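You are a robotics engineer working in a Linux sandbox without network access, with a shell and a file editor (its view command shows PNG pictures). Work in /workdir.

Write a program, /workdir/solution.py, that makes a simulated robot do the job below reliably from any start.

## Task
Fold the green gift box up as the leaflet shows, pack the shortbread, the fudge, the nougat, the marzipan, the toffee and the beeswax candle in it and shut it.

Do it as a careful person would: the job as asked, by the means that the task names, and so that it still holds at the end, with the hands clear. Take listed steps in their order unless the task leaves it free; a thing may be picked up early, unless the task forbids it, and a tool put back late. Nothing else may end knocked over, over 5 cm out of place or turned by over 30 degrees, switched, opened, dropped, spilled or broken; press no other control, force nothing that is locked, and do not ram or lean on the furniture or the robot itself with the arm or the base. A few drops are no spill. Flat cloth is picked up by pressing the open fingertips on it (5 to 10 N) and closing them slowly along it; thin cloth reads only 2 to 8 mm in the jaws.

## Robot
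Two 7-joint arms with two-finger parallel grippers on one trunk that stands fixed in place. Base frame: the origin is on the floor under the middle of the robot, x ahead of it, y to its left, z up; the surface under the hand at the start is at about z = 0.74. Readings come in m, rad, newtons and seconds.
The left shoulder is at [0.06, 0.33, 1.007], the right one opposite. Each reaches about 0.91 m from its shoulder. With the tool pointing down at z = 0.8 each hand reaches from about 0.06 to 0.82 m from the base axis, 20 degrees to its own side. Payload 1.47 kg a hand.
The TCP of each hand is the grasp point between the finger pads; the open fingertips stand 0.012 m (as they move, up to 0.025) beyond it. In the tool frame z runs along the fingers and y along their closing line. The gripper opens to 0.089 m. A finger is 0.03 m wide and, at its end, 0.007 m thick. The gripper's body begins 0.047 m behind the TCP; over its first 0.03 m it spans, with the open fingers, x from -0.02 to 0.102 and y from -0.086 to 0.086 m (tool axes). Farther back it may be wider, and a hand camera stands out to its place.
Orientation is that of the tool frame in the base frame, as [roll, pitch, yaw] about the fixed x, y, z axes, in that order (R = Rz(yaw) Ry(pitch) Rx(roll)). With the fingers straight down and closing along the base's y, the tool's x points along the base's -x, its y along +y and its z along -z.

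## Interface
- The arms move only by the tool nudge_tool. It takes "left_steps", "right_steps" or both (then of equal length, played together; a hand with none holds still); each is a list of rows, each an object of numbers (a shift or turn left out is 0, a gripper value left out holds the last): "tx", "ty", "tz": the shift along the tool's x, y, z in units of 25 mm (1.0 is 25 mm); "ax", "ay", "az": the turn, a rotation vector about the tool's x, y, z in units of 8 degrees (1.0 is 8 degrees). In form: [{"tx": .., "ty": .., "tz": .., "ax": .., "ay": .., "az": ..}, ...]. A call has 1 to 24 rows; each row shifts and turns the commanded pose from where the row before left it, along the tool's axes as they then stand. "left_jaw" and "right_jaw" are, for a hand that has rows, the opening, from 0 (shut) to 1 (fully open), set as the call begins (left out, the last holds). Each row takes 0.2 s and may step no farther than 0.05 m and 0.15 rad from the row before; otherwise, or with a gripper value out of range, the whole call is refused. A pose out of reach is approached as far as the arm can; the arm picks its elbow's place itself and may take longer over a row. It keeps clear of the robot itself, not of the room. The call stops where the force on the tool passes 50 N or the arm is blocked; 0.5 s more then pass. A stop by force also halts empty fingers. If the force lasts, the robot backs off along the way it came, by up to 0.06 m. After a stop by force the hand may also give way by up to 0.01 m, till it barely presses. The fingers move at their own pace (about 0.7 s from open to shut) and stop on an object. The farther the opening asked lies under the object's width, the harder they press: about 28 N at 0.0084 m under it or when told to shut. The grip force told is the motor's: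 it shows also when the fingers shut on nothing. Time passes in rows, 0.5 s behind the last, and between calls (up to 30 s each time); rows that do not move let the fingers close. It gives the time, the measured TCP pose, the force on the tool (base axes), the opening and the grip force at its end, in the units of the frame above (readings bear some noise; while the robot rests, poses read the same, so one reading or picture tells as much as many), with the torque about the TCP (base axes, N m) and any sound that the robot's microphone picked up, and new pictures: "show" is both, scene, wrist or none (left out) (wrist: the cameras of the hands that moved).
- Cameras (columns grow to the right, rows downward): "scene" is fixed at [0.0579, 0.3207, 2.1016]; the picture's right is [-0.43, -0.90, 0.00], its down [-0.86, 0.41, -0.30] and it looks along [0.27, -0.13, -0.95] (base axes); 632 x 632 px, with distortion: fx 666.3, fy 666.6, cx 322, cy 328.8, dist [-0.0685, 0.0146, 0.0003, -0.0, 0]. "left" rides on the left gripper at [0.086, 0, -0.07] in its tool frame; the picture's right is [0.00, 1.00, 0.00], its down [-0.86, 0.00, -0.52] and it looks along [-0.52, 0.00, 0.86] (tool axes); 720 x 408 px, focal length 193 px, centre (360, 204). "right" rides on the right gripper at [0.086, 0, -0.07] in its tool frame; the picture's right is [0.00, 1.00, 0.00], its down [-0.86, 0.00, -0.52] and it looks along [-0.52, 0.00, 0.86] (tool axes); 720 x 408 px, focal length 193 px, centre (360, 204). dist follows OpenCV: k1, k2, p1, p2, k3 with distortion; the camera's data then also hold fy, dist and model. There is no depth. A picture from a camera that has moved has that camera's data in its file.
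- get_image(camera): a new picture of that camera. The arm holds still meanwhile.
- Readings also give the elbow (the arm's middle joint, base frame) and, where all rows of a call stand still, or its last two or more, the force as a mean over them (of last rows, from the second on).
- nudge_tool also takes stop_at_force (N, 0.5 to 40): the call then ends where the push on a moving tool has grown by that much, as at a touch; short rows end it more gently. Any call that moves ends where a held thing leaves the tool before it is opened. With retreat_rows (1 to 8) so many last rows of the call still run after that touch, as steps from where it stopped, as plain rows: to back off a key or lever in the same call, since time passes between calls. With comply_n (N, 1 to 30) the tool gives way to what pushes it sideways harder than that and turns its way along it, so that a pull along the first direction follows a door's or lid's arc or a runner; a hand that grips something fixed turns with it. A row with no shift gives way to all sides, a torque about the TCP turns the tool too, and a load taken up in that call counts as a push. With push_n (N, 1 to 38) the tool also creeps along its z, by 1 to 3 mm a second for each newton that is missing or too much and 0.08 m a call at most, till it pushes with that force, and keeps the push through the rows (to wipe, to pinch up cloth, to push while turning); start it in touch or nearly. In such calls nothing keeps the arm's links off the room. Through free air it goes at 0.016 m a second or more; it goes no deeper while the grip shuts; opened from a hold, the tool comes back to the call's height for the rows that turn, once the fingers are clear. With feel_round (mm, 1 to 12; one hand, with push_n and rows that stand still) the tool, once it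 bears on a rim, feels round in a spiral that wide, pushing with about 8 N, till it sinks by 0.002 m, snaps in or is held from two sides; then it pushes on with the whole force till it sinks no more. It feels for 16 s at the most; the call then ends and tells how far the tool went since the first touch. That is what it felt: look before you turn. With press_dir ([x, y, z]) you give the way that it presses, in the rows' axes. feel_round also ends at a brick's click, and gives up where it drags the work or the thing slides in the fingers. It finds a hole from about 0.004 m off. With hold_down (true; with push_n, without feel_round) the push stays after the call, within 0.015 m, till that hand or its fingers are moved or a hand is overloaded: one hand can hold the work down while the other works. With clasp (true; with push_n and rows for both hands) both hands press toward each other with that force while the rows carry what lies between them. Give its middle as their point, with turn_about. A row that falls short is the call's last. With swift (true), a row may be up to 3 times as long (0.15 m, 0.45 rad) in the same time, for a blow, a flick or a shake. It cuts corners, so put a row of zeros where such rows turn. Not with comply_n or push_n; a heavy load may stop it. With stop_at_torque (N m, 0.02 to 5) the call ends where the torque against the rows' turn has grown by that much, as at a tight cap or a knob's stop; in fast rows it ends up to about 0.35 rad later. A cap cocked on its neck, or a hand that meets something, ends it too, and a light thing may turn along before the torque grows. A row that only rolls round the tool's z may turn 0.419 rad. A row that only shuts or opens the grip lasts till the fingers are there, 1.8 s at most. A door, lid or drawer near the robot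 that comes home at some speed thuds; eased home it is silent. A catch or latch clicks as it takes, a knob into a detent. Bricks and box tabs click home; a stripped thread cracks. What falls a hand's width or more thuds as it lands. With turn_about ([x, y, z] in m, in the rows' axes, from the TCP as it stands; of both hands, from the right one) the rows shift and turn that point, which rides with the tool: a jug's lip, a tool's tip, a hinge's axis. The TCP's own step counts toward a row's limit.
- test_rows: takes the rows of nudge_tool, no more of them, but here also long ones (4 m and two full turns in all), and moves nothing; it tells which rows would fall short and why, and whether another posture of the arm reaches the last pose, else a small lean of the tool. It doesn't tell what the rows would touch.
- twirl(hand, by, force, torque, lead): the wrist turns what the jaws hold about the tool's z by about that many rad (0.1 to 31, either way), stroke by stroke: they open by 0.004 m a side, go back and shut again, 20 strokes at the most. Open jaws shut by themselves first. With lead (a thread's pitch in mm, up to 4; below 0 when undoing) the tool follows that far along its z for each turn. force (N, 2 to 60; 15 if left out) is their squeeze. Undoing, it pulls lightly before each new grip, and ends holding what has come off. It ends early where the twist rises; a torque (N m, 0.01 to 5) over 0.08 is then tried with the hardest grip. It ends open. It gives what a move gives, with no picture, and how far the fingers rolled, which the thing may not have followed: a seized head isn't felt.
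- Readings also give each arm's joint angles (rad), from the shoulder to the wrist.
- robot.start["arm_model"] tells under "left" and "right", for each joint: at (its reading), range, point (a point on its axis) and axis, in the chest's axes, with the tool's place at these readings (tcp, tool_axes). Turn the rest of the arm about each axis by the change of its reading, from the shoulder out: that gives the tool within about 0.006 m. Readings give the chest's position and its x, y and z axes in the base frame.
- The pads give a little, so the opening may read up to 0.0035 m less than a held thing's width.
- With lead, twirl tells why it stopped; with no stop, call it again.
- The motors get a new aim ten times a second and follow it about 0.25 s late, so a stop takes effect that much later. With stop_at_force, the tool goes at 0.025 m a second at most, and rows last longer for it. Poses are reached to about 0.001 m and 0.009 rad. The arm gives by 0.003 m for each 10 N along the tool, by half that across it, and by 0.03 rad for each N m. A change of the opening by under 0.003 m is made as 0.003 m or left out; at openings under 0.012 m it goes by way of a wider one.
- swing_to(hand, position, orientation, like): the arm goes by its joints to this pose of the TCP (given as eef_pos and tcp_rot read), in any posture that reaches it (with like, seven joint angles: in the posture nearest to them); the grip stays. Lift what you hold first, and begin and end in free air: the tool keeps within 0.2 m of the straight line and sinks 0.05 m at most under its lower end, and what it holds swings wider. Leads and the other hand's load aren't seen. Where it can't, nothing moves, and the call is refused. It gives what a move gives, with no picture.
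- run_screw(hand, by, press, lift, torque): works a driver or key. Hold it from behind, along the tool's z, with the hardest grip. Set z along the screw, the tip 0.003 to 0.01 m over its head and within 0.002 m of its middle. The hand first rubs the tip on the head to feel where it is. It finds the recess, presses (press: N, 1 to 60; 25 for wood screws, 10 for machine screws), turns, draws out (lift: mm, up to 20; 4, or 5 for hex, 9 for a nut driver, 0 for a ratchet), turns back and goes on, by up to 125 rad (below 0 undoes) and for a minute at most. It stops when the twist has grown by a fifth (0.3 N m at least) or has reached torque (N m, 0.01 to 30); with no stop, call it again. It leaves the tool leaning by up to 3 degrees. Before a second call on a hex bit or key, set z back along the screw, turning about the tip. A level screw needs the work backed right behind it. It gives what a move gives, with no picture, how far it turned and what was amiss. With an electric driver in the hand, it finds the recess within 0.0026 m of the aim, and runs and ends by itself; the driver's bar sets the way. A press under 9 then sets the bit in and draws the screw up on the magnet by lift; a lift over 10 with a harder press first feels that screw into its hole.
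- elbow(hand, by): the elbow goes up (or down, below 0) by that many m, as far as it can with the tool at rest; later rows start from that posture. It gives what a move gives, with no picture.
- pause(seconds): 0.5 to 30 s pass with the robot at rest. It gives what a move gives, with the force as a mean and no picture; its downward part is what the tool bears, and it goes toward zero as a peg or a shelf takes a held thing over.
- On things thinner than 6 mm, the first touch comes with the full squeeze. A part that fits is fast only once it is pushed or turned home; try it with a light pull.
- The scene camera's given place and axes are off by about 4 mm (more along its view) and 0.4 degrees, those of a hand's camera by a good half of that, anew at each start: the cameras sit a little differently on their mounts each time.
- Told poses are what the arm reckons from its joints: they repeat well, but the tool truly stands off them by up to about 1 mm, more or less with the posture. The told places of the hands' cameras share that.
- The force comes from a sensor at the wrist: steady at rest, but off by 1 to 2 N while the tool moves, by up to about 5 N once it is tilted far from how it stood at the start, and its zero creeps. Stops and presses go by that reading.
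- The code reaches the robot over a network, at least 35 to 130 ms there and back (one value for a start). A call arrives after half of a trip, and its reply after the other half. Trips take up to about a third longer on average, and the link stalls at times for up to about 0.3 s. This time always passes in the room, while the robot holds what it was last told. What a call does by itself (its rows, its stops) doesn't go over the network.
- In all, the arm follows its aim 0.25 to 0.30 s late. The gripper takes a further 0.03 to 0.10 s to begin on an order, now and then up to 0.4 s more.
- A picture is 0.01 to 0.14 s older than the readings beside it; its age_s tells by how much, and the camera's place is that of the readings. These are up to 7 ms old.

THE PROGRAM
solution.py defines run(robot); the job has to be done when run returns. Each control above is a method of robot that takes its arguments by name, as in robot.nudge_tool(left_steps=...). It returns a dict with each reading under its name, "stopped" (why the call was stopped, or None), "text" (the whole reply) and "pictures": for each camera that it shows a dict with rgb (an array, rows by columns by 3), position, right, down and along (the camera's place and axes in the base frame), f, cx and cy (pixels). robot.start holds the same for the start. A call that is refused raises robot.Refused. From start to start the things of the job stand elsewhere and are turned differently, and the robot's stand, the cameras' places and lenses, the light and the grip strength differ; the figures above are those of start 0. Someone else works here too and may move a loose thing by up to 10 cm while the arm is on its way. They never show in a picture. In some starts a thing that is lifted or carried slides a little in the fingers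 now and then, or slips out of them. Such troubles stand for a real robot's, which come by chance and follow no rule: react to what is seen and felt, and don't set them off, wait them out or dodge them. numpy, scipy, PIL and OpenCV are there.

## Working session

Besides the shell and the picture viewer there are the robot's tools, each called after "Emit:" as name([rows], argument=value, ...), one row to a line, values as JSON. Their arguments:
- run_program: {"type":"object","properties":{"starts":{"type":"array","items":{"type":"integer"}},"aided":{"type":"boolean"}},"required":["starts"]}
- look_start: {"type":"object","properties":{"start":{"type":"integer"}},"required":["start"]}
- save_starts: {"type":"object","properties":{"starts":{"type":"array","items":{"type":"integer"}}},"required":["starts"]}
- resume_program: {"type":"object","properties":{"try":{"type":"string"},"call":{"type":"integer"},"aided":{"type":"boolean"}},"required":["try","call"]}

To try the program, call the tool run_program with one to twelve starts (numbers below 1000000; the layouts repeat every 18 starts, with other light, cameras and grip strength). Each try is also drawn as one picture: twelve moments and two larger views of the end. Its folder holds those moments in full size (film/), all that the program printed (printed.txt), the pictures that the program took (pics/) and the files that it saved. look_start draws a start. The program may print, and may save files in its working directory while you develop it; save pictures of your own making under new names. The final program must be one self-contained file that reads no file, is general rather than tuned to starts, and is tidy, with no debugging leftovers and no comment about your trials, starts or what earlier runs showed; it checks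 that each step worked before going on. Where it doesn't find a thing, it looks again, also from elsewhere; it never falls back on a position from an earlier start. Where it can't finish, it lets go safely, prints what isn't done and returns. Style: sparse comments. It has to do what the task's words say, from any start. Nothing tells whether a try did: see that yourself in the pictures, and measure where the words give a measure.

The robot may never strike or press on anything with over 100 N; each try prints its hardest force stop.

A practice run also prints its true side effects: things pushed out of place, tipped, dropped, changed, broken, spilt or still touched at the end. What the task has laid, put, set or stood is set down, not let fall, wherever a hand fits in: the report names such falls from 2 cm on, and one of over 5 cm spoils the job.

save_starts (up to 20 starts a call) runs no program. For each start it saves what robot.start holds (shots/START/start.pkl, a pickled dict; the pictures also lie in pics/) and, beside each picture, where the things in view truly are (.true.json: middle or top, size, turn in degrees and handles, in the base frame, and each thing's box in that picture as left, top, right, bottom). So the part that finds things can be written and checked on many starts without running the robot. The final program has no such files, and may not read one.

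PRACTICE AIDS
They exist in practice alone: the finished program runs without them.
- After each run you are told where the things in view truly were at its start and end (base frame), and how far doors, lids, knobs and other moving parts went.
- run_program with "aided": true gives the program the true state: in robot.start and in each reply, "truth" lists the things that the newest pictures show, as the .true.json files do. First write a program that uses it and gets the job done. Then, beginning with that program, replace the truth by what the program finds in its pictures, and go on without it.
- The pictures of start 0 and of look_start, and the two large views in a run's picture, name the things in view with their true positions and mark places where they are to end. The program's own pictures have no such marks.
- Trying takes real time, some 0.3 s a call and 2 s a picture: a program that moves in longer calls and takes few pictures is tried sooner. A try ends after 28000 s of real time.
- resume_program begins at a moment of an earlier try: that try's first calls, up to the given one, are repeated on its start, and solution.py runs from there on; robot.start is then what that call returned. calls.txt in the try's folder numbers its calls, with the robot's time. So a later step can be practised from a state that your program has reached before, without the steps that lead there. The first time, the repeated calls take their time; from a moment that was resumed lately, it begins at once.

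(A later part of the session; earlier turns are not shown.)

View /workdir/pics/m1.png

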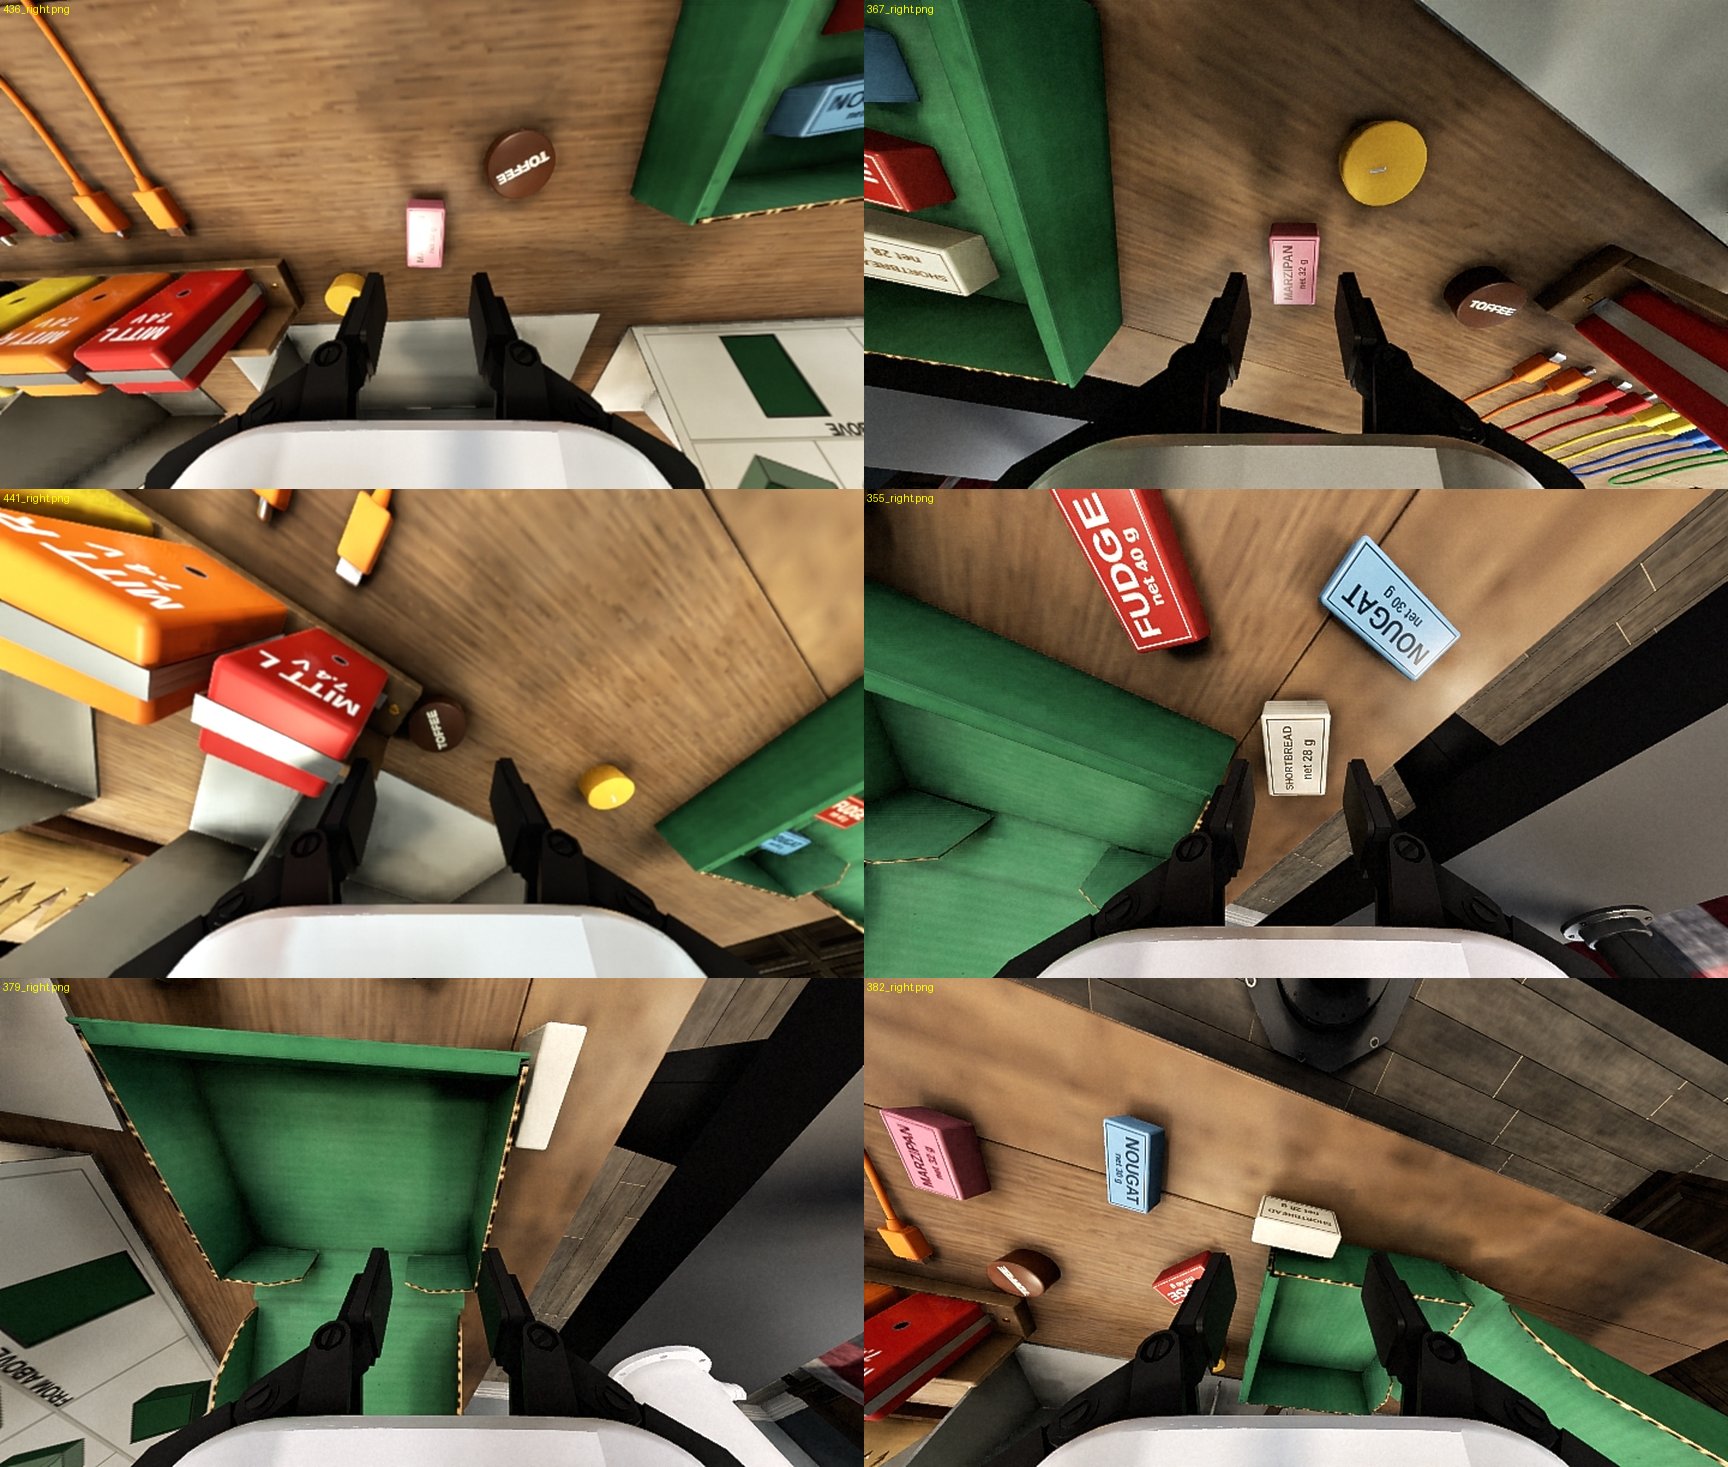

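```bash
cd /workdir && ls && wc -l src/*.py && cat b.sh && cat src/a_kin.py
```

```text
b.sh
dev
pics
runs
shots
solution.py
src
start0
  154 src/a_kin.py
  321 src/b_eyes.py
  247 src/c_rig.py
  277 src/d_bench.py
  499 src/e_job.py
  102 src/z_dev.py
 1600 total
cd /workdir; cat src/a_kin.py src/b_eyes.py src/c_rig.py src/d_bench.py src/e_job.py src/z_dev.py "$@" > solution.py
from collections import namedtuple
from contextlib import suppress
from itertools import product

import cv2
import numpy as np
from scipy.spatial.transform import Rotation as Rot

L, R = 'left', 'right'
OTHER = {L: R, R: L}
D = np.radians
WMAX = 0.0888
GIVE = np.array([0.62, 0.84, 1.3, 1.25, 1.5, 2.3, 0.8]) * 1e-3


def V(*a):
    return np.array(a, float)


def unit(v):
    return v / np.linalg.norm(v)


def rotvec(v):
    return cv2.Rodrigues(np.asarray(v, float))[0]


def logrot(M):
    return Rot.from_matrix(M).as_rotvec()


def rot(axis, deg):
    return rotvec(unit(np.asarray(axis, float)) * D(deg))


def az(deg):
    return V(np.cos(D(deg)), np.sin(D(deg)), 0)


UP = V(0, 0, 1)


def ori(cam, lean=0, to=0):
    """Fingers down, the camera towards azimuth cam, the wrist leaning towards azimuth to."""
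    return rot(az(to + 90), lean) @ rot(UP, cam - 180) @ np.diag([-1., 1, -1])


def split(M):
    """An orientation as the lean's rotation vector and the camera's azimuth."""
    axis = np.cross(UP, -M[:, 2])
    lean = axis / (np.linalg.norm(axis) + 1e-12) * np.arccos(np.clip(-M[2, 2], -1, 1))
    x = rotvec(-lean) @ M[:, 0]
    return lean, np.degrees(np.arctan2(x[1], x[0]))


def tip_ext(w):
    return 0.055 * np.cos(np.arcsin((w / 2 - 0.009) / 0.055)) - 0.0299


TIP = V(0, 0, tip_ext(0))


def segment_gaps(a, b):
    """Gaps between two sets of capsules (start, end, radius)."""
    p, d1, q, d2 = a[0][:, None], (a[1] - a[0])[:, None], b[0][None], (b[1] - b[0])[None]
    r = p - q
    A, E, B = (d1 * d1).sum(-1) + 1e-12, (d2 * d2).sum(-1) + 1e-12, (d1 * d2).sum(-1)
    C, F = (d1 * r).sum(-1), (d2 * r).sum(-1)
    s = np.clip((B * F - C * E) / (A * E - B * B + 1e-15), 0, 1)
    t = np.clip((B * s + F) / E, 0, 1)
    s = np.clip((B * t - C) / A, 0, 1)
    return np.linalg.norm(r + s[..., None] * d1 - t[..., None] * d2, axis=-1) - a[2][:, None] - b[2][None]


class Arm:
    def __init__(self, start, hand):
        m = start['arm_model'][hand]
        C, o = np.array(start['chest axes']).T, np.array(start['chest position'])
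        self.side = 1 if hand == R else -1
        self.q0, self.lim = np.array(m['at']), np.array(m['range'])
        self.pt = np.array(m['point']) @ C.T + o
        self.ax = np.array([unit(C @ a) for a in m['axis']])
        self.K = np.array([np.cross(np.eye(3), a) for a in self.ax])
        self.KK = self.K @ self.K
        self.p0 = C @ np.array(m['tcp']) + o
        self.R0 = Rot.from_matrix(C @ np.array(m['tool_axes']).T).as_matrix()

    def fk(self, q):
        d = (q - self.q0)[:, None, None]
        turn = np.eye(3) + np.sin(d) * self.K + (1 - np.cos(d)) * self.KK
        M, t, P, A = np.eye(3), np.zeros(3), np.empty((7, 3)), np.empty((7, 3))
        for i in range(7):
            P[i], A[i] = M @ self.pt[i] + t, M @ self.ax[i]
            M = M @ turn[i]
            t = P[i] - M @ self.pt[i]
        return M @ self.p0 + t, M @ self.R0, P, A

    def ik(self, pose, q, swivel=None, rounds=30):
        q = np.array(q, float)
        for _ in range(rounds):
            p, M, P, A = self.fk(q)
            e = np.concatenate([pose[0] - p, 0.3 * cv2.Rodrigues(pose[1] @ M.T)[0][:, 0]])
            J = np.vstack([np.cross(A, p - P).T, 0.3 * A.T])
            if swivel is not None:
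                J, e = np.vstack([J, 0.3 * np.eye(7)[2]]), np.append(e, 0.3 * (swivel - q[2]))
            if e @ e < 1e-8:
                return q
            d = J.T @ np.linalg.solve(J @ J.T + 1e-4 * np.eye(len(e)), e)
            q += d * min(1, 0.4 / np.abs(d).max())
        return None

    def slack(self, q):
        """Least angle left to a joint limit or to the stretched elbow."""
        return min((q - self.lim[:, 0]).min(), (self.lim[:, 1] - q).min(), q[3] - 0.62)

    def solve(self, pose, q=None):
        """Joint angles for a pose: with the elbow up, or else as reached from q."""
        d = pose[0] - 0.2 * pose[1][:, 2] - self.pt[1]
        if q is None:
            bearing = np.arctan2(d[1], d[0])
            q = self.ik(pose, [self.side * bearing, 0.3, 0, 1.8, 0, 1.0, self.side * (bearing - D(split(pose[1])[1]))], 0)
        else:
            q = self.ik(pose, q + self.side * np.eye(7)[6] * D(split(self.fk(q)[1])[1] - split(pose[1])[1]))
        if q is not None:
            q[6] = (q[6] + np.pi) % (2 * np.pi) - np.pi
        return q

    def give(self, q, force, torque):
        p, M, P, A = self.fk(q)
        J, z = np.vstack([np.cross(A, p - P).T, A.T]), M[:, 2]
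        d = J @ (GIVE * (J.T @ np.r_[force, torque]))
        return d[:3] + 0.00017 * force + 0.00011 * z * (z @ force), d[3:] + 0.029 * torque

    def capsules(self, q, w):
        p, M, P, A = self.fk(q)
        sh, el, wr, fl, z = P[1], P[3], P[5], P[6], M[:, 2]
        up, fore, s2, s4, s6 = (self.side * A[i] for i in (2, 4, 1, 3, 5))
        C = [(sh - 0.25 * UP, sh, 0.06), (sh, sh + 0.075 * s2, 0.057),
             (sh + 0.07 * s2, sh + 0.07 * s2 + 0.13 * up, 0.055), (sh + 0.14 * up, el, 0.06),
             (el - 0.07 * s4, el + 0.01 * s4, 0.055), (el - 0.07 * s4, wr - 0.24 * fore - 0.05 * s4, 0.052),
             (wr - 0.3 * fore, wr - 0.15 * fore, 0.048), (wr - 0.15 * fore, wr - 0.08 * fore - 0.05 * s6, 0.04),
             (wr - 0.08 * fore - 0.05 * s6, wr - 0.055 * s6, 0.037), (wr - 0.055 * s6, wr + 0.005 * s6, 0.045),
             (wr, fl - 0.097 * z, 0.046), (fl - 0.105 * z, fl - 0.01 * z, 0.043)]
        e = tip_ext(w)
        T = [((0.035, 0, -0.125), (0.09, 0, -0.075), 0.011), ((0.09, 0, -0.072), (0.09, 0, -0.072), 0.021),
             ((-0.033, 0, -0.115), (-0.033, 0, -0.09), 0.024)]
        for s in (-1, 1):
            knuckle = (0, s * (0.042 + 0.37 * w), -0.047 - 0.1 * w)
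            T += [((0, s * 0.018, -0.125), (0, s * 0.028, -0.077), 0.034), ((0, s * 0.035, -0.075), knuckle, 0.013),
                  (knuckle, (0, s * (w / 2 + 0.008), e - 0.045), 0.013)]
            T += [((x, s * (w / 2 + 0.005), e - 0.045), (x, s * (w / 2 + 0.003), e - 0.006), 0.006) for x in (-0.009, 0.009)]
        a, b, r = (np.array(x) for x in zip(*C))
        ta, tb, tr = (np.array(x) for x in zip(*T))
        return np.vstack([a, p + ta @ M.T]), np.vstack([b, p + tb @ M.T]), np.r_[r, tr]
```

```bash
cd /workdir && cat src/b_eyes.py
```

```text
TABLE = 0.74
STAND = 0.27
CARD = 0.003
HALF_U, HALF_V = 0.0965, 0.0768
THINGS = {'shortbread': (0.058, 0.036, 0.02), 'fudge': (0.056, 0.03, 0.02), 'nougat': (0.058, 0.026, 0.02),
          'marzipan': (0.052, 0.028, 0.019), 'toffee': (0.043, 0.043, 0.019), 'beeswax candle': (0.038, 0.038, 0.021)}
# The least brightness, then rows of saturation, lowest hue and highest hue.
COLOURS = {'shortbread': (0.3, (0, -90, 270), (0.07, -90, 270), (0.12, 25, 90), (0.4, 36, 52)),
           'fudge': (0.15, (0.15, 5, 24), (1, 0, 9)),
           'nougat': (0.15, (0.15, 175, 230), (0.9, 175, 230)),
           'marzipan': (0.15, (0.12, -35, 4), (0.7, -12, 2)),
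           'toffee': (0.05, (0.25, 18, 27.5), (0.7, 15, 26), (1, 8, 25)),
           'beeswax candle': (0.15, (0.4, 42, 70), (0.75, 35, 60), (1, 26, 52))}


def radial(out, deg):
    return az(out) * np.cos(D(deg)) + UP * np.sin(D(deg))


def beside(name, d, yaw):
    """How far points lie outside a thing's footprint; d is taken from its middle."""
    (length, width, _), q = THINGS[name], np.abs(d @ rot(UP, yaw))[..., :2]
    if length == width:
        return np.linalg.norm(q, axis=-1) - width / 2
    return (q - (length / 2, width / 2)).max(-1)


def blank():
    """The flat blank's panels in the box's frame: name -> (parent, outline); the first edge is the crease."""
    band = lambda u, v0, v1, u1=None: [(-u, v0), (u, v0), (u1 or u, v1), (-(u1 or u), v1)]
    panels = {'base': (None, band(HALF_U, HALF_V, -HALF_V)),
              'front wall': ('base', band(HALF_U, -HALF_V, -0.1247)),
              'wall top': ('front wall', band(0.0935, -0.1247, -0.1316)),
              'inner wall': ('wall top', band(0.0935, -0.1316, -0.1785, 0.092)),
              'back wall': (None, band(HALF_U, HALF_V, 0.125)),
              'lid': ('back wall', band(0.0925, 0.125, 0.269)),
              'tuck': ('lid', band(0.088, 0.269, 0.31, 0.076))}
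    for s, end in ((-1, 'near'), (1, 'far')):
        for name, parent, outline in (
                ('side', 'base', [(HALF_U, -0.0733), (HALF_U, 0.0733), (0.1455, 0.0733), (0.1455, -0.0733)]),
                ('front ear', end + ' side', [(0.0985, -0.0733), (0.1435, -0.0733), (0.1435, -0.1135), (0.1335, -0.1335), (0.0985, -0.1335)]),
                ('back ear', end + ' side', [(0.0985, 0.0733), (0.1435, 0.0733), (0.1435, 0.11), (0.1335, 0.13), (0.0985, 0.13)]),
                ('wing', 'lid', [(0.0925, 0.131), (0.0925, 0.262), (0.1325, 0.248), (0.1325, 0.176), (0.1205, 0.156), (0.1055, 0.139)])):
            panels[f'{end} {name}'] = parent, [(s * u, v) for u, v in outline]
    return panels


class Box:
    """The box as hinged panels. Its state is x, y, yaw and the angle of each crease (degrees)."""

    def __init__(self):
        panels = blank()
        self.names = list(panels)
        self.parent = [self.names.index(p) if p else -1 for p, _ in panels.values()]
        self.faces = np.tile(V([0, 0, 1, -CARD], [0, 0, -1, 0]), (len(panels), 4, 1))
        self.crease, rim = [], []
        for k, (_, outline) in enumerate(panels.values()):
            C = np.c_[outline, np.full(len(outline), CARD / 2)]
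            for e, (a, b) in enumerate(zip(C, np.roll(C, -1, 0))):
                out = unit(np.cross(b - a, UP))
                out *= np.sign(out @ (a - C.mean(0)))
                self.faces[k, e] = *out, -out @ a
                if e == 0:
                    self.crease.append((a, np.cross(UP, out)))
                n = round(np.linalg.norm(b - a) / 0.007)
                rim += [(k, e, a + (b - a) * (i + 0.5) / n + z * UP, out) for i in range(n) for z in (-CARD / 2, CARD / 2)]
        self.panel, side, self.rim, self.out = (np.array(x) for x in zip(*rim))
        joined = (self.faces @ np.c_[self.rim + 0.001 * self.out, np.ones(len(side))].T < 1e-9).all(1).any(0)
        votes = np.zeros(self.faces.shape[:2])
        np.add.at(votes, (self.panel, side), joined - 0.5)
        self.green = votes >= 0
        self.state = np.zeros(3 + len(panels))

    def slot(self, name):
        return 3 + self.names.index(name)

    def __getitem__(self, name):
        return self.state[self.slot(name)]

    def __setitem__(self, name, angle):
        self.state[self.slot(name)] = angle

    def hangs_on(self, name):
        """For each point of the outline, whether it moves with that crease."""
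        moves = []
        for own, parent in zip(self.names, self.parent):
            moves.append(own == name or (parent >= 0 and moves[parent]))
        return np.array(moves)[self.panel[1::2]]

    def spread(self, angle):
        """How far the state may be off: by angle for the creases that have been folded."""
        return np.r_[0.02, 0.02, 5, angle * (self.state[3:] != 0)]

    def frames(self, state):
        F = {-1: (rot(UP, state[2]), V(state[0], state[1], TABLE))}
        for k, (point, axis) in enumerate(self.crease):
            (M, t), turn = F[self.parent[k]], rotvec(axis * D(state[3 + k]))
            F[k] = M @ turn, t + M @ (point - turn @ point)
        return tuple(np.array(x)[1:] for x in zip(*F.values()))

    def place(self, frames, panel, P):
        return np.einsum('nij,nj->ni', frames[0][panel], P) + frames[1][panel]

    def outline(self):
        return self.place(self.frames(self.state), self.panel[1::2], self.rim[1::2])

    def cast(self, frames, view, pixel):
        """Whether these pixels show green card, and the depth at which they meet the box."""
        M, t = frames
        normals = self.faces[..., :3] @ M.transpose(0, 2, 1)
        above = np.einsum('kej,kj->ke', normals, view.position - t) + self.faces[..., 3]
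        slope = np.float32(normals) @ np.float32(view.rays(pixel).T) + 1e-12
        far = np.float32(-above[..., None]) / slope
        entry = np.where(slope < 0, far, 0)
        depth = entry.max(1)
        depth[(depth <= 0) | (depth > np.where(slope > 0, far, 9).min(1))] = 9
        k, i = depth.argmin(0), np.arange(len(pixel))
        return self.green[k, entry[k, :, i].argmax(1)] & (depth[k, i] < 9), depth[k, i]

    def edges(self, state, view):
        """The rim points that should show as an edge from green to brown: panel, place, pixel, normal, depth."""
        frames = self.frames(state)
        pixel, depth = view.project(self.place(frames, self.panel, self.rim))
        along = view.project(self.place(frames, self.panel, self.rim + 0.001 * np.cross(self.out, UP)))[0] - pixel
        normal = along[:, ::-1] * (1, -1) / (np.linalg.norm(along, axis=1)[:, None] + 1e-9)
        i = np.flatnonzero(view.sees(pixel, depth))
        (a, near), (b, far) = (self.cast(frames, view, pixel[i] + s * normal[i]) for s in (-0.1, 0.1))
        normal[i[b]] *= -1
        i = i[(a != b) & (np.abs(np.minimum(near, far) - depth[i]) < 0.003)]
        i = i[self.cast(frames, view, pixel[i] - 2.2 * normal[i])[0] & ~self.cast(frames, view, pixel[i] + 2 * normal[i])[0]]
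        return self.panel[i], self.rim[i], pixel[i], normal[i], depth[i]


class View:
    """A hand camera's picture. Its tint is above 0 on green card and below 0 on wood and cut edges."""

    def __init__(self, hand, picture, mount, gain):
        self.hand, self.picture, self.f = hand, picture, picture['f']
        self.middle = V(picture['cx'], picture['cy']) - 0.5
        self.rgb = cv2.GaussianBlur(np.float32(picture['rgb'] * gain), (0, 0), 0.6)
        red, green = self.rgb[..., 0], self.rgb[..., 1]
        self.tint = (green - red) / (green + red + 20)
        hue, self.saturation, self.value = cv2.split(cv2.cvtColor(self.rgb / 255, cv2.COLOR_RGB2HSV))
        self.hue = (hue + 90) % 360 - 90
        brown = (np.abs(hue - 30) < 12) & (np.abs(self.saturation - 0.54) < 0.2) & (self.value > 0.15)
        self.cast = np.median(np.append(hue[brown & (self.value > 0.35)], 30)) - 30
        self.wood = brown & (np.abs(hue - self.cast - 32.5) < 6)
        self.set_mount(mount)

    def likeness(self, name):
        """1 where a thing's colour shows, -1 on the table and the card, about 0 on all else."""
        dark, (s, low, high) = COLOURS[name][0], np.array(COLOURS[name][1:]).T
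        hue = self.hue - self.cast * (self.hue > 15)
        own = (hue > np.interp(self.saturation, s, low, 360, 360)) & (hue < np.interp(self.saturation, s, high)) & (self.value > dark)
        ground = self.wood | ((np.abs(hue - 125) < 40) & (self.tint > 0.06))
        return np.float32(np.where(own, 1, np.where(ground, -1, -0.6 * (self.saturation * self.value > 0.2))))

    def set_mount(self, mount):
        axes = Rot.from_matrix(np.array([self.picture[k] for k in ('right', 'down', 'along')]).T).as_matrix()
        self.position, self.axes = self.picture['position'] + axes @ mount[:3], axes @ rotvec(mount[3:])

    def project(self, P):
        d = (P - self.position) @ self.axes
        return self.middle + self.f * d[..., :2] / np.maximum(d[..., 2:], 0.005), d[..., 2]

    def rays(self, pixel):
        return np.c_[(pixel - self.middle) / self.f, np.ones(len(pixel))] @ self.axes.T

    def sees(self, pixel, depth):
        return (depth > 0.02) & (pixel > 3).all(-1) & (pixel < np.array(self.tint.shape[::-1]) - 4).all(-1)

    def sample(self, image, pixel):
        pixel = np.float32(np.clip(pixel, -9, 9999))
        return cv2.remap(image, pixel[..., 0], pixel[..., 1], cv2.INTER_LINEAR)

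    def at(self, image, P):
        pixel, depth = self.project(P)
        return self.sample(image, np.where(depth[..., None] > 0.02, pixel, -9))

    def find_edges(self, pixel, normal, reach):
        """How far along each normal the nearest edge from green to brown lies, and whether the place is in plain view."""
        if not len(pixel):
            return np.zeros(0), np.zeros(0, bool)
        s = np.arange(-reach - 3, reach + 4)
        T = self.sample(self.tint, pixel[:, None] + s[:, None] * normal[:, None])
        a, b = T[:, 2:-3] - 0.04, T[:, 3:-2] - 0.04
        edge = (a > 0) & (b <= 0) & (T[:, :-5] > 0.11) & (np.minimum(np.minimum(T[:, 3:-2], T[:, 4:-1]), T[:, 5:]) < -0.045)
        where = np.where(edge, s[2:-3] + a / np.maximum(a - b, 1e-6), 99)
        plain = T[:, [reach, reach + 6]]
        return where[np.arange(len(T)), np.abs(where).argmin(1)], ((plain > 0.1) | (plain < -0.06)).all(1)


class Eyes:
    def __init__(self, start):
        self.box, self.mount, self.gain = Box(), {}, {}
        for h in (L, R):
            # The gripper's white housing fills the bottom middle of its camera's picture.
            rgb = start['pictures'][h]['rgb']
            rows, columns = rgb.shape[:2]
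            white = np.median(rgb[-rows // 11:, columns // 3:-columns // 3], (0, 1)) + 1
            self.mount[h], self.gain[h] = np.zeros(6), np.clip(white[1] / white * (1.01, 1, 0.98), 0.88, 1.12)

    def views(self, reply):
        return [View(h, p, self.mount[h], self.gain[h]) for h, p in reply['pictures'].items() if h in self.mount]

    def agreement(self, state, views):
        """For each panel, how many edge points are seen where the state has them, and how many are missed."""
        count = np.zeros((2, len(self.box.names)))
        for view in views:
            panel, _, pixel, normal, depth = self.box.edges(state, view)
            off, plain = view.find_edges(pixel, normal, 8)
            near = np.exp(-(off / (1.3 + 0.0012 * view.f / depth)) ** 4)
            count += [np.bincount(panel, w, count.shape[1]) for w in (near, plain * (1 - near))]
        return count

    def score(self, state, views):
        return self.agreement(state, views).sum(1) @ (1, -1)

    def fits(self, state, views, odds=2):
        seen, missed = self.agreement(state, views).sum(1)
        return seen > odds * max(20, missed)

    def track(self, state, views, folded):
        """Fit a state to the views; the folded creases may stand at any angle that card can rest at."""
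        state = self.fit(state, views, self.box.spread(4))
        for name in folded:
            trials = np.tile(state, (52, 1))
            trials[1:, self.box.slot(name)] = np.linspace(-45 if 'ear' in name else 0.1, 107, 51)
            best = max(trials, key=lambda s: self.score(s, views) - min(0.4 * np.abs(s - state).sum(), 8))
            if (best != state).any():
                state = self.fit(best, views, self.box.spread(3))
        return state

    def fit(self, start, views, spread, calibrate=False, reaches=(0.012, 0.009, 0.006, 0.004, 0.003, 0.002, 0.002)):
        """The state near start that best fits the edges seen; with calibrate, the camera mounts are fitted too."""
        box, n = self.box, len(start)
        x = np.r_[start, self.mount[L], self.mount[R]]
        prior = np.r_[start, np.zeros(12)]
        sigma = np.r_[spread, np.tile([0.002] * 3 + [0.004] * 3, 2) * calibrate]
        free = np.flatnonzero(sigma)

        def mounted(x):
            for view in views * calibrate:
                view.set_mount(x[n:n + 6] if view.hand == L else x[n + 6:])
            return box.frames(x)

        def across(x):
            frames = mounted(x)
            return np.concatenate([(v.project(box.place(frames, e[0], e[1]))[0] * e[3]).sum(1) for v, e in zip(views, edges)])

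        for reach in reaches:
            edges = [box.edges(x, view) for view in views]
            off = np.concatenate([v.find_edges(e[2], e[3], 20)[0] for v, e in zip(views, edges)])
            zoom = np.concatenate([v.f / e[4] for v, e in zip(views, edges)])
            weight = np.maximum(0, 1 - (off / (1.5 + reach * zoom)) ** 2) / (0.8 + 0.001 * zoom)
            now = across(x)
            J = np.array([across(x + 0.01 * sigma[i] * np.eye(len(x))[i]) - now for i in free]).T * 100 * weight[:, None]
            pull = (prior - x)[free] / sigma[free]
            x[free] += sigma[free] * np.linalg.solve(J.T @ J + np.eye(len(free)), J.T @ (weight * off) + pull)
            mounted(x)
        self.mount = {L: x[n:n + 6], R: x[n + 6:]}
        return x[:n]

    def search(self, views, span, turn):
        """The place, within span and turn of the present one, where the box covers the most green and the least wood."""
        box, proofs = self.box, []
        for view in views:
            tint = view.tint[::15, ::15].T
            proof = np.float32(tint > 0.1) - (tint < -0.05)
            proofs.append((view, 15 * np.argwhere(proof), proof[proof != 0]))

        def cover(state):
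            frames = box.frames(state)
            return sum(proof @ box.cast(frames, view, pixel)[0] for view, pixel, proof in proofs)

        state, step = box.state, V(0.035, 0.035, 11)
        ticks = [range(-n, n + 1) for n in np.int32(np.round((span, span, turn) / step))]
        for _ in range(8):
            state = max((np.r_[state[:3] + step * k, state[3:]] for k in product(*ticks)), key=cover)
            step, ticks = 0.65 * step, [(0, -1, 1)] * 3
        return state

    def back_line(self, views, things):
        """Points on the line where the free table ends behind the box."""
        x0, y0 = self.box.state[:2]
        xs, ys = x0 + np.arange(0, 0.4, 0.004), y0 + np.arange(-0.56, 0.26, 0.004)
        P = np.stack(np.meshgrid(xs, ys, TABLE), -1)[:, :, 0]
        free = np.uint8(np.any([v.at(np.float32(v.wood), P) > 0.5 for v in views], 0))
        corners = np.int32((self.box.outline()[:, :2] - (xs[0], ys[0])) / 0.004)
        cv2.fillConvexPoly(free, cv2.convexHull(corners), 1)
        for thing in things.values():
            free[np.linalg.norm(P - thing.middle, axis=-1) < 0.042] = 1
        free[:, :10] = 1
        free = cv2.morphologyEx(cv2.morphologyEx(free, cv2.MORPH_CLOSE, np.ones((7, 3))), cv2.MORPH_OPEN, np.ones((17, 1)))
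        labels = cv2.connectedComponents(free, connectivity=4)[1]
        ends = np.where(labels == labels[0, 0], xs, 0).max(1)
        return np.c_[ends, ys][::3]

    def find(self, name, views, near, span, foot=TABLE):
        """Where a thing stands within span of a place: how sure that is (up to 1), its middle and its yaw."""
        length, width, height = THINGS[name]
        cell = 0.001 if span < 0.06 else 0.003
        ticks = np.arange(-round((span + 0.042) / cell), round((span + 0.042) / cell) + 1) * cell
        P = np.stack(np.meshgrid(near[0] + ticks, near[1] + ticks, foot), -1)[:, :, 0]
        # What has the thing's colour both at its foot and at its top is its footprint.
        proof = [np.minimum(v.at(e, P), v.at(e, P + height * UP)) for v in views for e in [v.likeness(name)]]
        seen = sum(v.sees(*v.project(P + height * UP)) for v in views)
        lettering = cv2.getStructuringElement(cv2.MORPH_ELLIPSE, (round(0.009 / cell),) * 2)
        proof = cv2.morphologyEx(np.float32(sum(proof) / np.maximum(seen, 1)), cv2.MORPH_CLOSE, lettering)
        n = round(0.042 / cell)
        grid, best = P[:2 * n + 1, :2 * n + 1] - P[n, n], (-1, None, None)
        for yaw in np.arange(0, 180, 2000 * cell) if length > width else [0]:
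            out = beside(name, grid, yaw)
            inner = np.clip(0.5 - out / cell, 0, 1)
            ring = np.clip(0.5 - (out - 0.006) / cell, 0, 1) - inner
            _, score, _, (j, i) = cv2.minMaxLoc(cv2.matchTemplate(proof, np.float32(inner / inner.sum() - ring / ring.sum()) / 2, cv2.TM_CCORR))
            if score > best[0]:
                best = score, P[i + n, j + n], yaw
        return best if span < 0.06 else self.find(name, views, best[1], 0.008, foot)
```

```bash
cd /workdir && cat src/c_rig.py
```

```text
class Failed(Exception):
    """The job cannot be finished."""


class Stopped(Failed):
    """A step was broken off and may be tried again."""


def lowest(M, w=0):
    """The fingertip corner (tool frame) that lies lowest with the tool turned by M."""
    return V(-0.015 * np.clip(M[2, 0] * 20, -1, 1), -(w / 2 + 0.007) * np.clip(M[2, 1] * 20, -1, 1), tip_ext(w))


def raised(pose, dz):
    return pose[0] + dz * UP, pose[1]


class Hands:
    """Moves both arms through poses (position, rotation matrix) and finds free ways for them."""

    def __init__(self, robot):
        self.robot, self.last = robot, robot.start
        self.arm = {h: Arm(robot.start, h) for h in (L, R)}
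        self.cmd = {h: self.pose(h) for h in (L, R)}
        self.jaw = {h: self.width(h) for h in (L, R)}
        self.zero = {h: np.zeros(6) for h in (L, R)}
        self.fence = self.slopes = self.obstacles = self.yielding = self.carrying = None

    def pose(self, h):
        return np.array(self.last[h + '_eef_pos']), Rot.from_euler('xyz', self.last[h + '_tcp_rot']).as_matrix()

    def joints(self, h):
        return np.array(self.last[h + '_joint angles'])

    def width(self, h):
        return self.last[h + '_gripper_width']

    def wrench(self, h):
        return np.r_[self.last[h + '_ft_force'], self.last[h + '_torque']] - self.zero[h]

    def tare(self, h):
        self.zero[h] = self.zero[h] + self.wrench(h)

    def call(self, control, **args):
        self.last = getattr(self.robot, control)(**args)
        trace(self, control, args)  # DEV
        return self.last

    def wait(self, seconds):
        self.call('pause', seconds=seconds)

    def sync(self, h):
        """Work the commanded pose out from the measured one and the load."""
        p, M = self.pose(h)
        w = self.wrench(h)
        d, r = self.arm[h].give(self.joints(h), w[:3], w[3:])
        self.cmd[h] = p - d, rotvec(-r) @ M

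    def loaded(self, h, pose, force, point):
        """The command that holds the tool at pose while force acts on that point of it."""
        q = self.arm[h].ik(pose, self.joints(h))
        d, r = self.arm[h].give(self.joints(h) if q is None else q, force, np.cross(pose[1] @ point, force))
        return pose[0] - d, rotvec(-r) @ pose[1]

    def move(self, paths, step=0.04, jaw=None, **mode):
        """Lead the hands through lists of poses. Tells whether a touch that was felt for, or a lost load, ended the move."""
        seq, jaw = {h: [self.cmd[h]] for h in paths}, jaw or {}
        for i in range(max(map(len, paths.values()))):
            legs = {h: (seq[h][-1], P[min(i, len(P) - 1)]) for h, P in paths.items()}
            turns = {h: logrot(a[1].T @ b[1]) for h, (a, b) in legs.items()}
            n = int(np.ceil(max(max(np.linalg.norm(b[0] - a[0]) / step, np.linalg.norm(turns[h]) / 0.148, 1e-3)
                                for h, (a, b) in legs.items()) - 1e-6))
            for h, (a, b) in legs.items():
                seq[h] += [(a[0] + (b[0] - a[0]) * k / n, a[1] @ rotvec(turns[h] * k / n)) for k in range(1, n + 1)]
        for h, S in seq.items():
            Q, state, total = self.follow(h, S, self.joints(h))[0], self.state(), len(S) - 1
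            if Q and self.gap(h, Q, jaw.get(h, self.jaw[h]), state) < min(0, self.gap(h, Q[:1], self.jaw[h], state) - 0.002):
                raise Failed('the arms would meet')
        for first in range(0, total, 24):
            end, args = min(total, first + 24), dict(mode)
            for h, S in seq.items():
                rows = [np.r_[a[1].T @ (b[0] - a[0]) / 0.025, logrot(a[1].T @ b[1]) / D(8)]
                        for a, b in zip(S[first:end], S[first + 1:end + 1])]
                args[h + '_steps'] = [dict(zip(('tx', 'ty', 'tz', 'ax', 'ay', 'az'), map(float, r))) for r in rows]
                if h in jaw:
                    self.jaw[h] = jaw[h]
                    args[h + '_jaw'] = float(np.clip(jaw[h] / WMAX, 0, 1))
                self.cmd[h] = S[end]
            stopped, meant = self.call('nudge_tool', **args)['stopped'], dict(self.cmd)
            stopped = stopped or 'out of reach' * ('out of reach' in self.last['text'])
            for h in (L, R):
                if stopped or ('push_n' in mode and h in seq):
                    self.sync(h)
            if 'left the tool' in stopped and not self.carrying:
                # Card that lay between the fingers counts as a held thing.
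                here = np.argmin([sum(np.linalg.norm(S[k][0] - self.cmd[h][0]) for h, S in seq.items()) for k in range(first, end)])
                return self.move({h: seq[h][first + here + 1:] if h in seq else [meant[h]] for h in (L, R)}, min(1.1 * step, 0.049), jaw)
            if 'left the tool' in stopped or (stopped and 'stop_at_force' in mode):
                return True
            if stopped:
                raise Stopped(stopped)
        return False

    def grip(self, h, w):
        self.move({h: [self.cmd[h]] * 3}, jaw={h: w})

    def shifted(self, h, d):
        return self.cmd[h][0] + d, self.cmd[h][1]

    def swing(self, h, pose):
        try:
            self.call('swing_to', hand=h, position=pose[0].tolist(), like=self.arm[h].solve(pose).tolist(),
                      orientation=Rot.from_matrix(pose[1]).as_euler('xyz').tolist())
        except self.robot.Refused:
            return False
        self.cmd[h] = self.pose(h) if self.last['stopped'] else pose
        return not self.last['stopped']

    def straighten(self, h):
        """Bring an elbow that has drifted back up, if there is room for that."""
        q, goal, w = self.joints(h), self.arm[h].solve(self.cmd[h]), self.jaw[h]
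        if not -0.3 < q[2] < 1 and goal is not None and self.arm[h].slack(goal) > 0.1:
            Q = np.linspace(q, goal, 9)
            body = self.body(h, Q, w)
            if self.room(body, fingers=True) > 1 and self.gap(h, Q, w, self.state()) > 0.02 and body[1][:, 2].min() > TABLE + 0.07:
                note('straighten', h, q.round(2))  # DEV
                self.swing(h, self.cmd[h])

    def state(self):
        return {h: (self.joints(h), self.cmd[h], self.jaw[h]) for h in (L, R)}

    def follow(self, h, poses, q):
        """The joint angles along a list of poses, and how safely the arm gets through them (1: well)."""
        arm, Q = self.arm[h], []
        for pose in poses:
            q = arm.ik(pose, q)
            if q is None:
                return None, -9
            Q.append(q)
        return Q, min(min(arm.slack(q) / 0.12, (abs(q[5]) - 0.05) / 0.2) for q in Q)

    def body(self, h, Q, w):
        return tuple(np.concatenate(x) for x in zip(*(self.arm[h].capsules(q, w) for q in Q)))

    def gap(self, h, Q, w, state):
        q, _, wide = state[OTHER[h]]
        return segment_gaps(self.body(h, Q, w), self.body(OTHER[h], [q], wide)).min()

    def room(self, body, fingers=False, folding=False):
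        """How clear (1: well) an arm stays of the leaning stands behind the fence, and of the work that it isn't folding."""
        P, r = np.vstack([body[0], body[1], (body[0] + body[1]) / 2]), np.tile(body[2], 3)
        high, slope = P[:, 2] - TABLE, np.interp(P[:, 1] - r, self.fence[:, 1], self.slopes)
        before = (self.back(P[:, 1]) + slope * np.minimum(high, STAND) - P[:, 0]) / np.hypot(1, slope)
        before = np.where(high > STAND, np.hypot(np.maximum(before, 0), high - STAND), before)
        low = ((body[2] > 0.02) | fingers) & (np.minimum(body[0], body[1])[:, 2] - body[2] < self.obstacles[0][:, 2].max() + 0.03)
        work = (segment_gaps([x[low] for x in body], self.obstacles) + folding * self.yielding).min(initial=1)
        return min((before - r).min() + 0.002, work) / 0.008

    def back(self, y):
        return np.interp(y, self.fence[:, 1], self.fence[:, 0])

    def glance(self, h, poses, w, **how):
        """A quick rating of some poses by themselves, and the room that the arm takes up in them."""
        q = self.arm[h].solve(poses[0], self.joints(h))
        Q, score = (None, -9) if q is None else self.follow(h, poses, q)
        if score <= 0:
            return score, None
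        body = self.body(h, Q, w)
        return min(score, self.room(body, **how), 1), body

    def rate(self, h, poses, w, state, beat=0, **how):
        """How safe a path is (1: well clear of everything), and the state after it."""
        Q, score = self.follow(h, poses, state[h][0])
        if score <= beat:
            return score, None
        score = min(score, 1, self.gap(h, Q, w, state) / 0.022, self.room(self.body(h, Q, w), **how))
        return score, {**state, h: (Q[-1], poses[-1], w)}

    def legs(self, start, goal, floor):
        """The straight ways between two poses, turning either way round, with the fingertips above floor."""
        (la, ca), (lb, cb) = split(start[1]), split(goal[1])
        a, b = (np.maximum(p + M @ TIP, V(-9, -9, TABLE + floor)) for p, M in (start, goal))
        short = (cb - ca + 180) % 360 - 180
        for turn in (short, short - np.copysign(360, short)):
            n = int(np.ceil(max(np.linalg.norm(b - a) / 0.04, np.hypot(D(turn), np.linalg.norm(lb - la)) / 0.142, 1)))
            turns = [(t, rotvec(la + t * (lb - la)) @ ori(ca + t * turn)) for t in np.linspace(0, 1, n + 1)]
            yield [(a + t * (b - a) - M @ TIP, M) for t, M in turns]

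    def park(self, h):
        return V(0.36, 0.53 if h == L else -0.25, 0.95), ori(70 if h == L else -40)

    def route(self, h, goal, w, state):
        """The best free way to a pose: its score, its poses and the state after it."""
        start = state[h][1]
        mid = (start[0] + goal[0]) / 2
        away = V(-0.04, 0.08 if h == L else -0.08, 0.03)
        vias = [(mid + d, M) for d in (away, 2 * away, V(0.06, away[1], 0.06)) for M in (goal[1], start[1])]
        best, clear = (0, None, None), max(0.085, self.obstacles[0][:, 2].max() - TABLE + 0.025)
        for via, floor in product([None] + vias + [self.park(h)], (0.072, clear) if self.carrying else (clear, 0.075)):
            if via is None:
                ways = self.legs(start, goal, floor)
            else:
                ways = (a + b for a in self.legs(start, via, floor) for b in self.legs(via, goal, floor))
            for way in ways:
                score, after = self.rate(h, way + [goal], w, state, best[0], fingers=floor < clear)
                if score > best[0] + 0.05:
                    best = score, way + [goal], after
                if best[0] >= 0.7:
                    return best
        return best

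    def plan(self, goals, lifting=None, stay=None):
        """Free ways for a list of (hand, pose, jaw), in either order. Unless it is to stay, a hand may first make way."""
        other = OTHER[goals[0][0]]
        orders = [goals, goals[::-1]][:len(goals)] + [[(other, self.park(other), self.jaw[other])] + goals] * (other != stay)
        best, now = (0, None, None), self.state()
        if lifting:
            pose = raised(self.pose(lifting), 0.06)
            now[lifting] = self.arm[lifting].ik(pose, now[lifting][0]), pose, 0
        for order in orders:
            state, total, moves = now, 1, []
            for h, goal, w in order:
                score, way, state = self.route(h, goal, w, state)
                total = min(total, score)
                moves.append((h, way, w))
                if total <= best[0]:
                    break
            if total > best[0] + 0.05:
                best = total, moves, state
            if best[0] >= 0.7:
                break
        return best

    def travel(self, moves):
        """Go along planned ways. Returns False if a carried thing was lost."""
        for h, way, w in moves:
            if self.move({h: way + way[-1:]}, step=0.045, jaw={h: w}):
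                return False
            (p, M), goal = self.pose(h), way[-1]
            if np.linalg.norm(p - goal[0]) > 0.002 or np.linalg.norm(logrot(M @ goal[1].T)) > 0.015:
                note('resync', np.round((p - goal[0]) * 1000, 1), np.round(logrot(M @ goal[1].T), 3))  # DEV
                self.cmd[h] = p, M
                self.move({h: [goal] * 2})
            self.tare(h)
        return True
```

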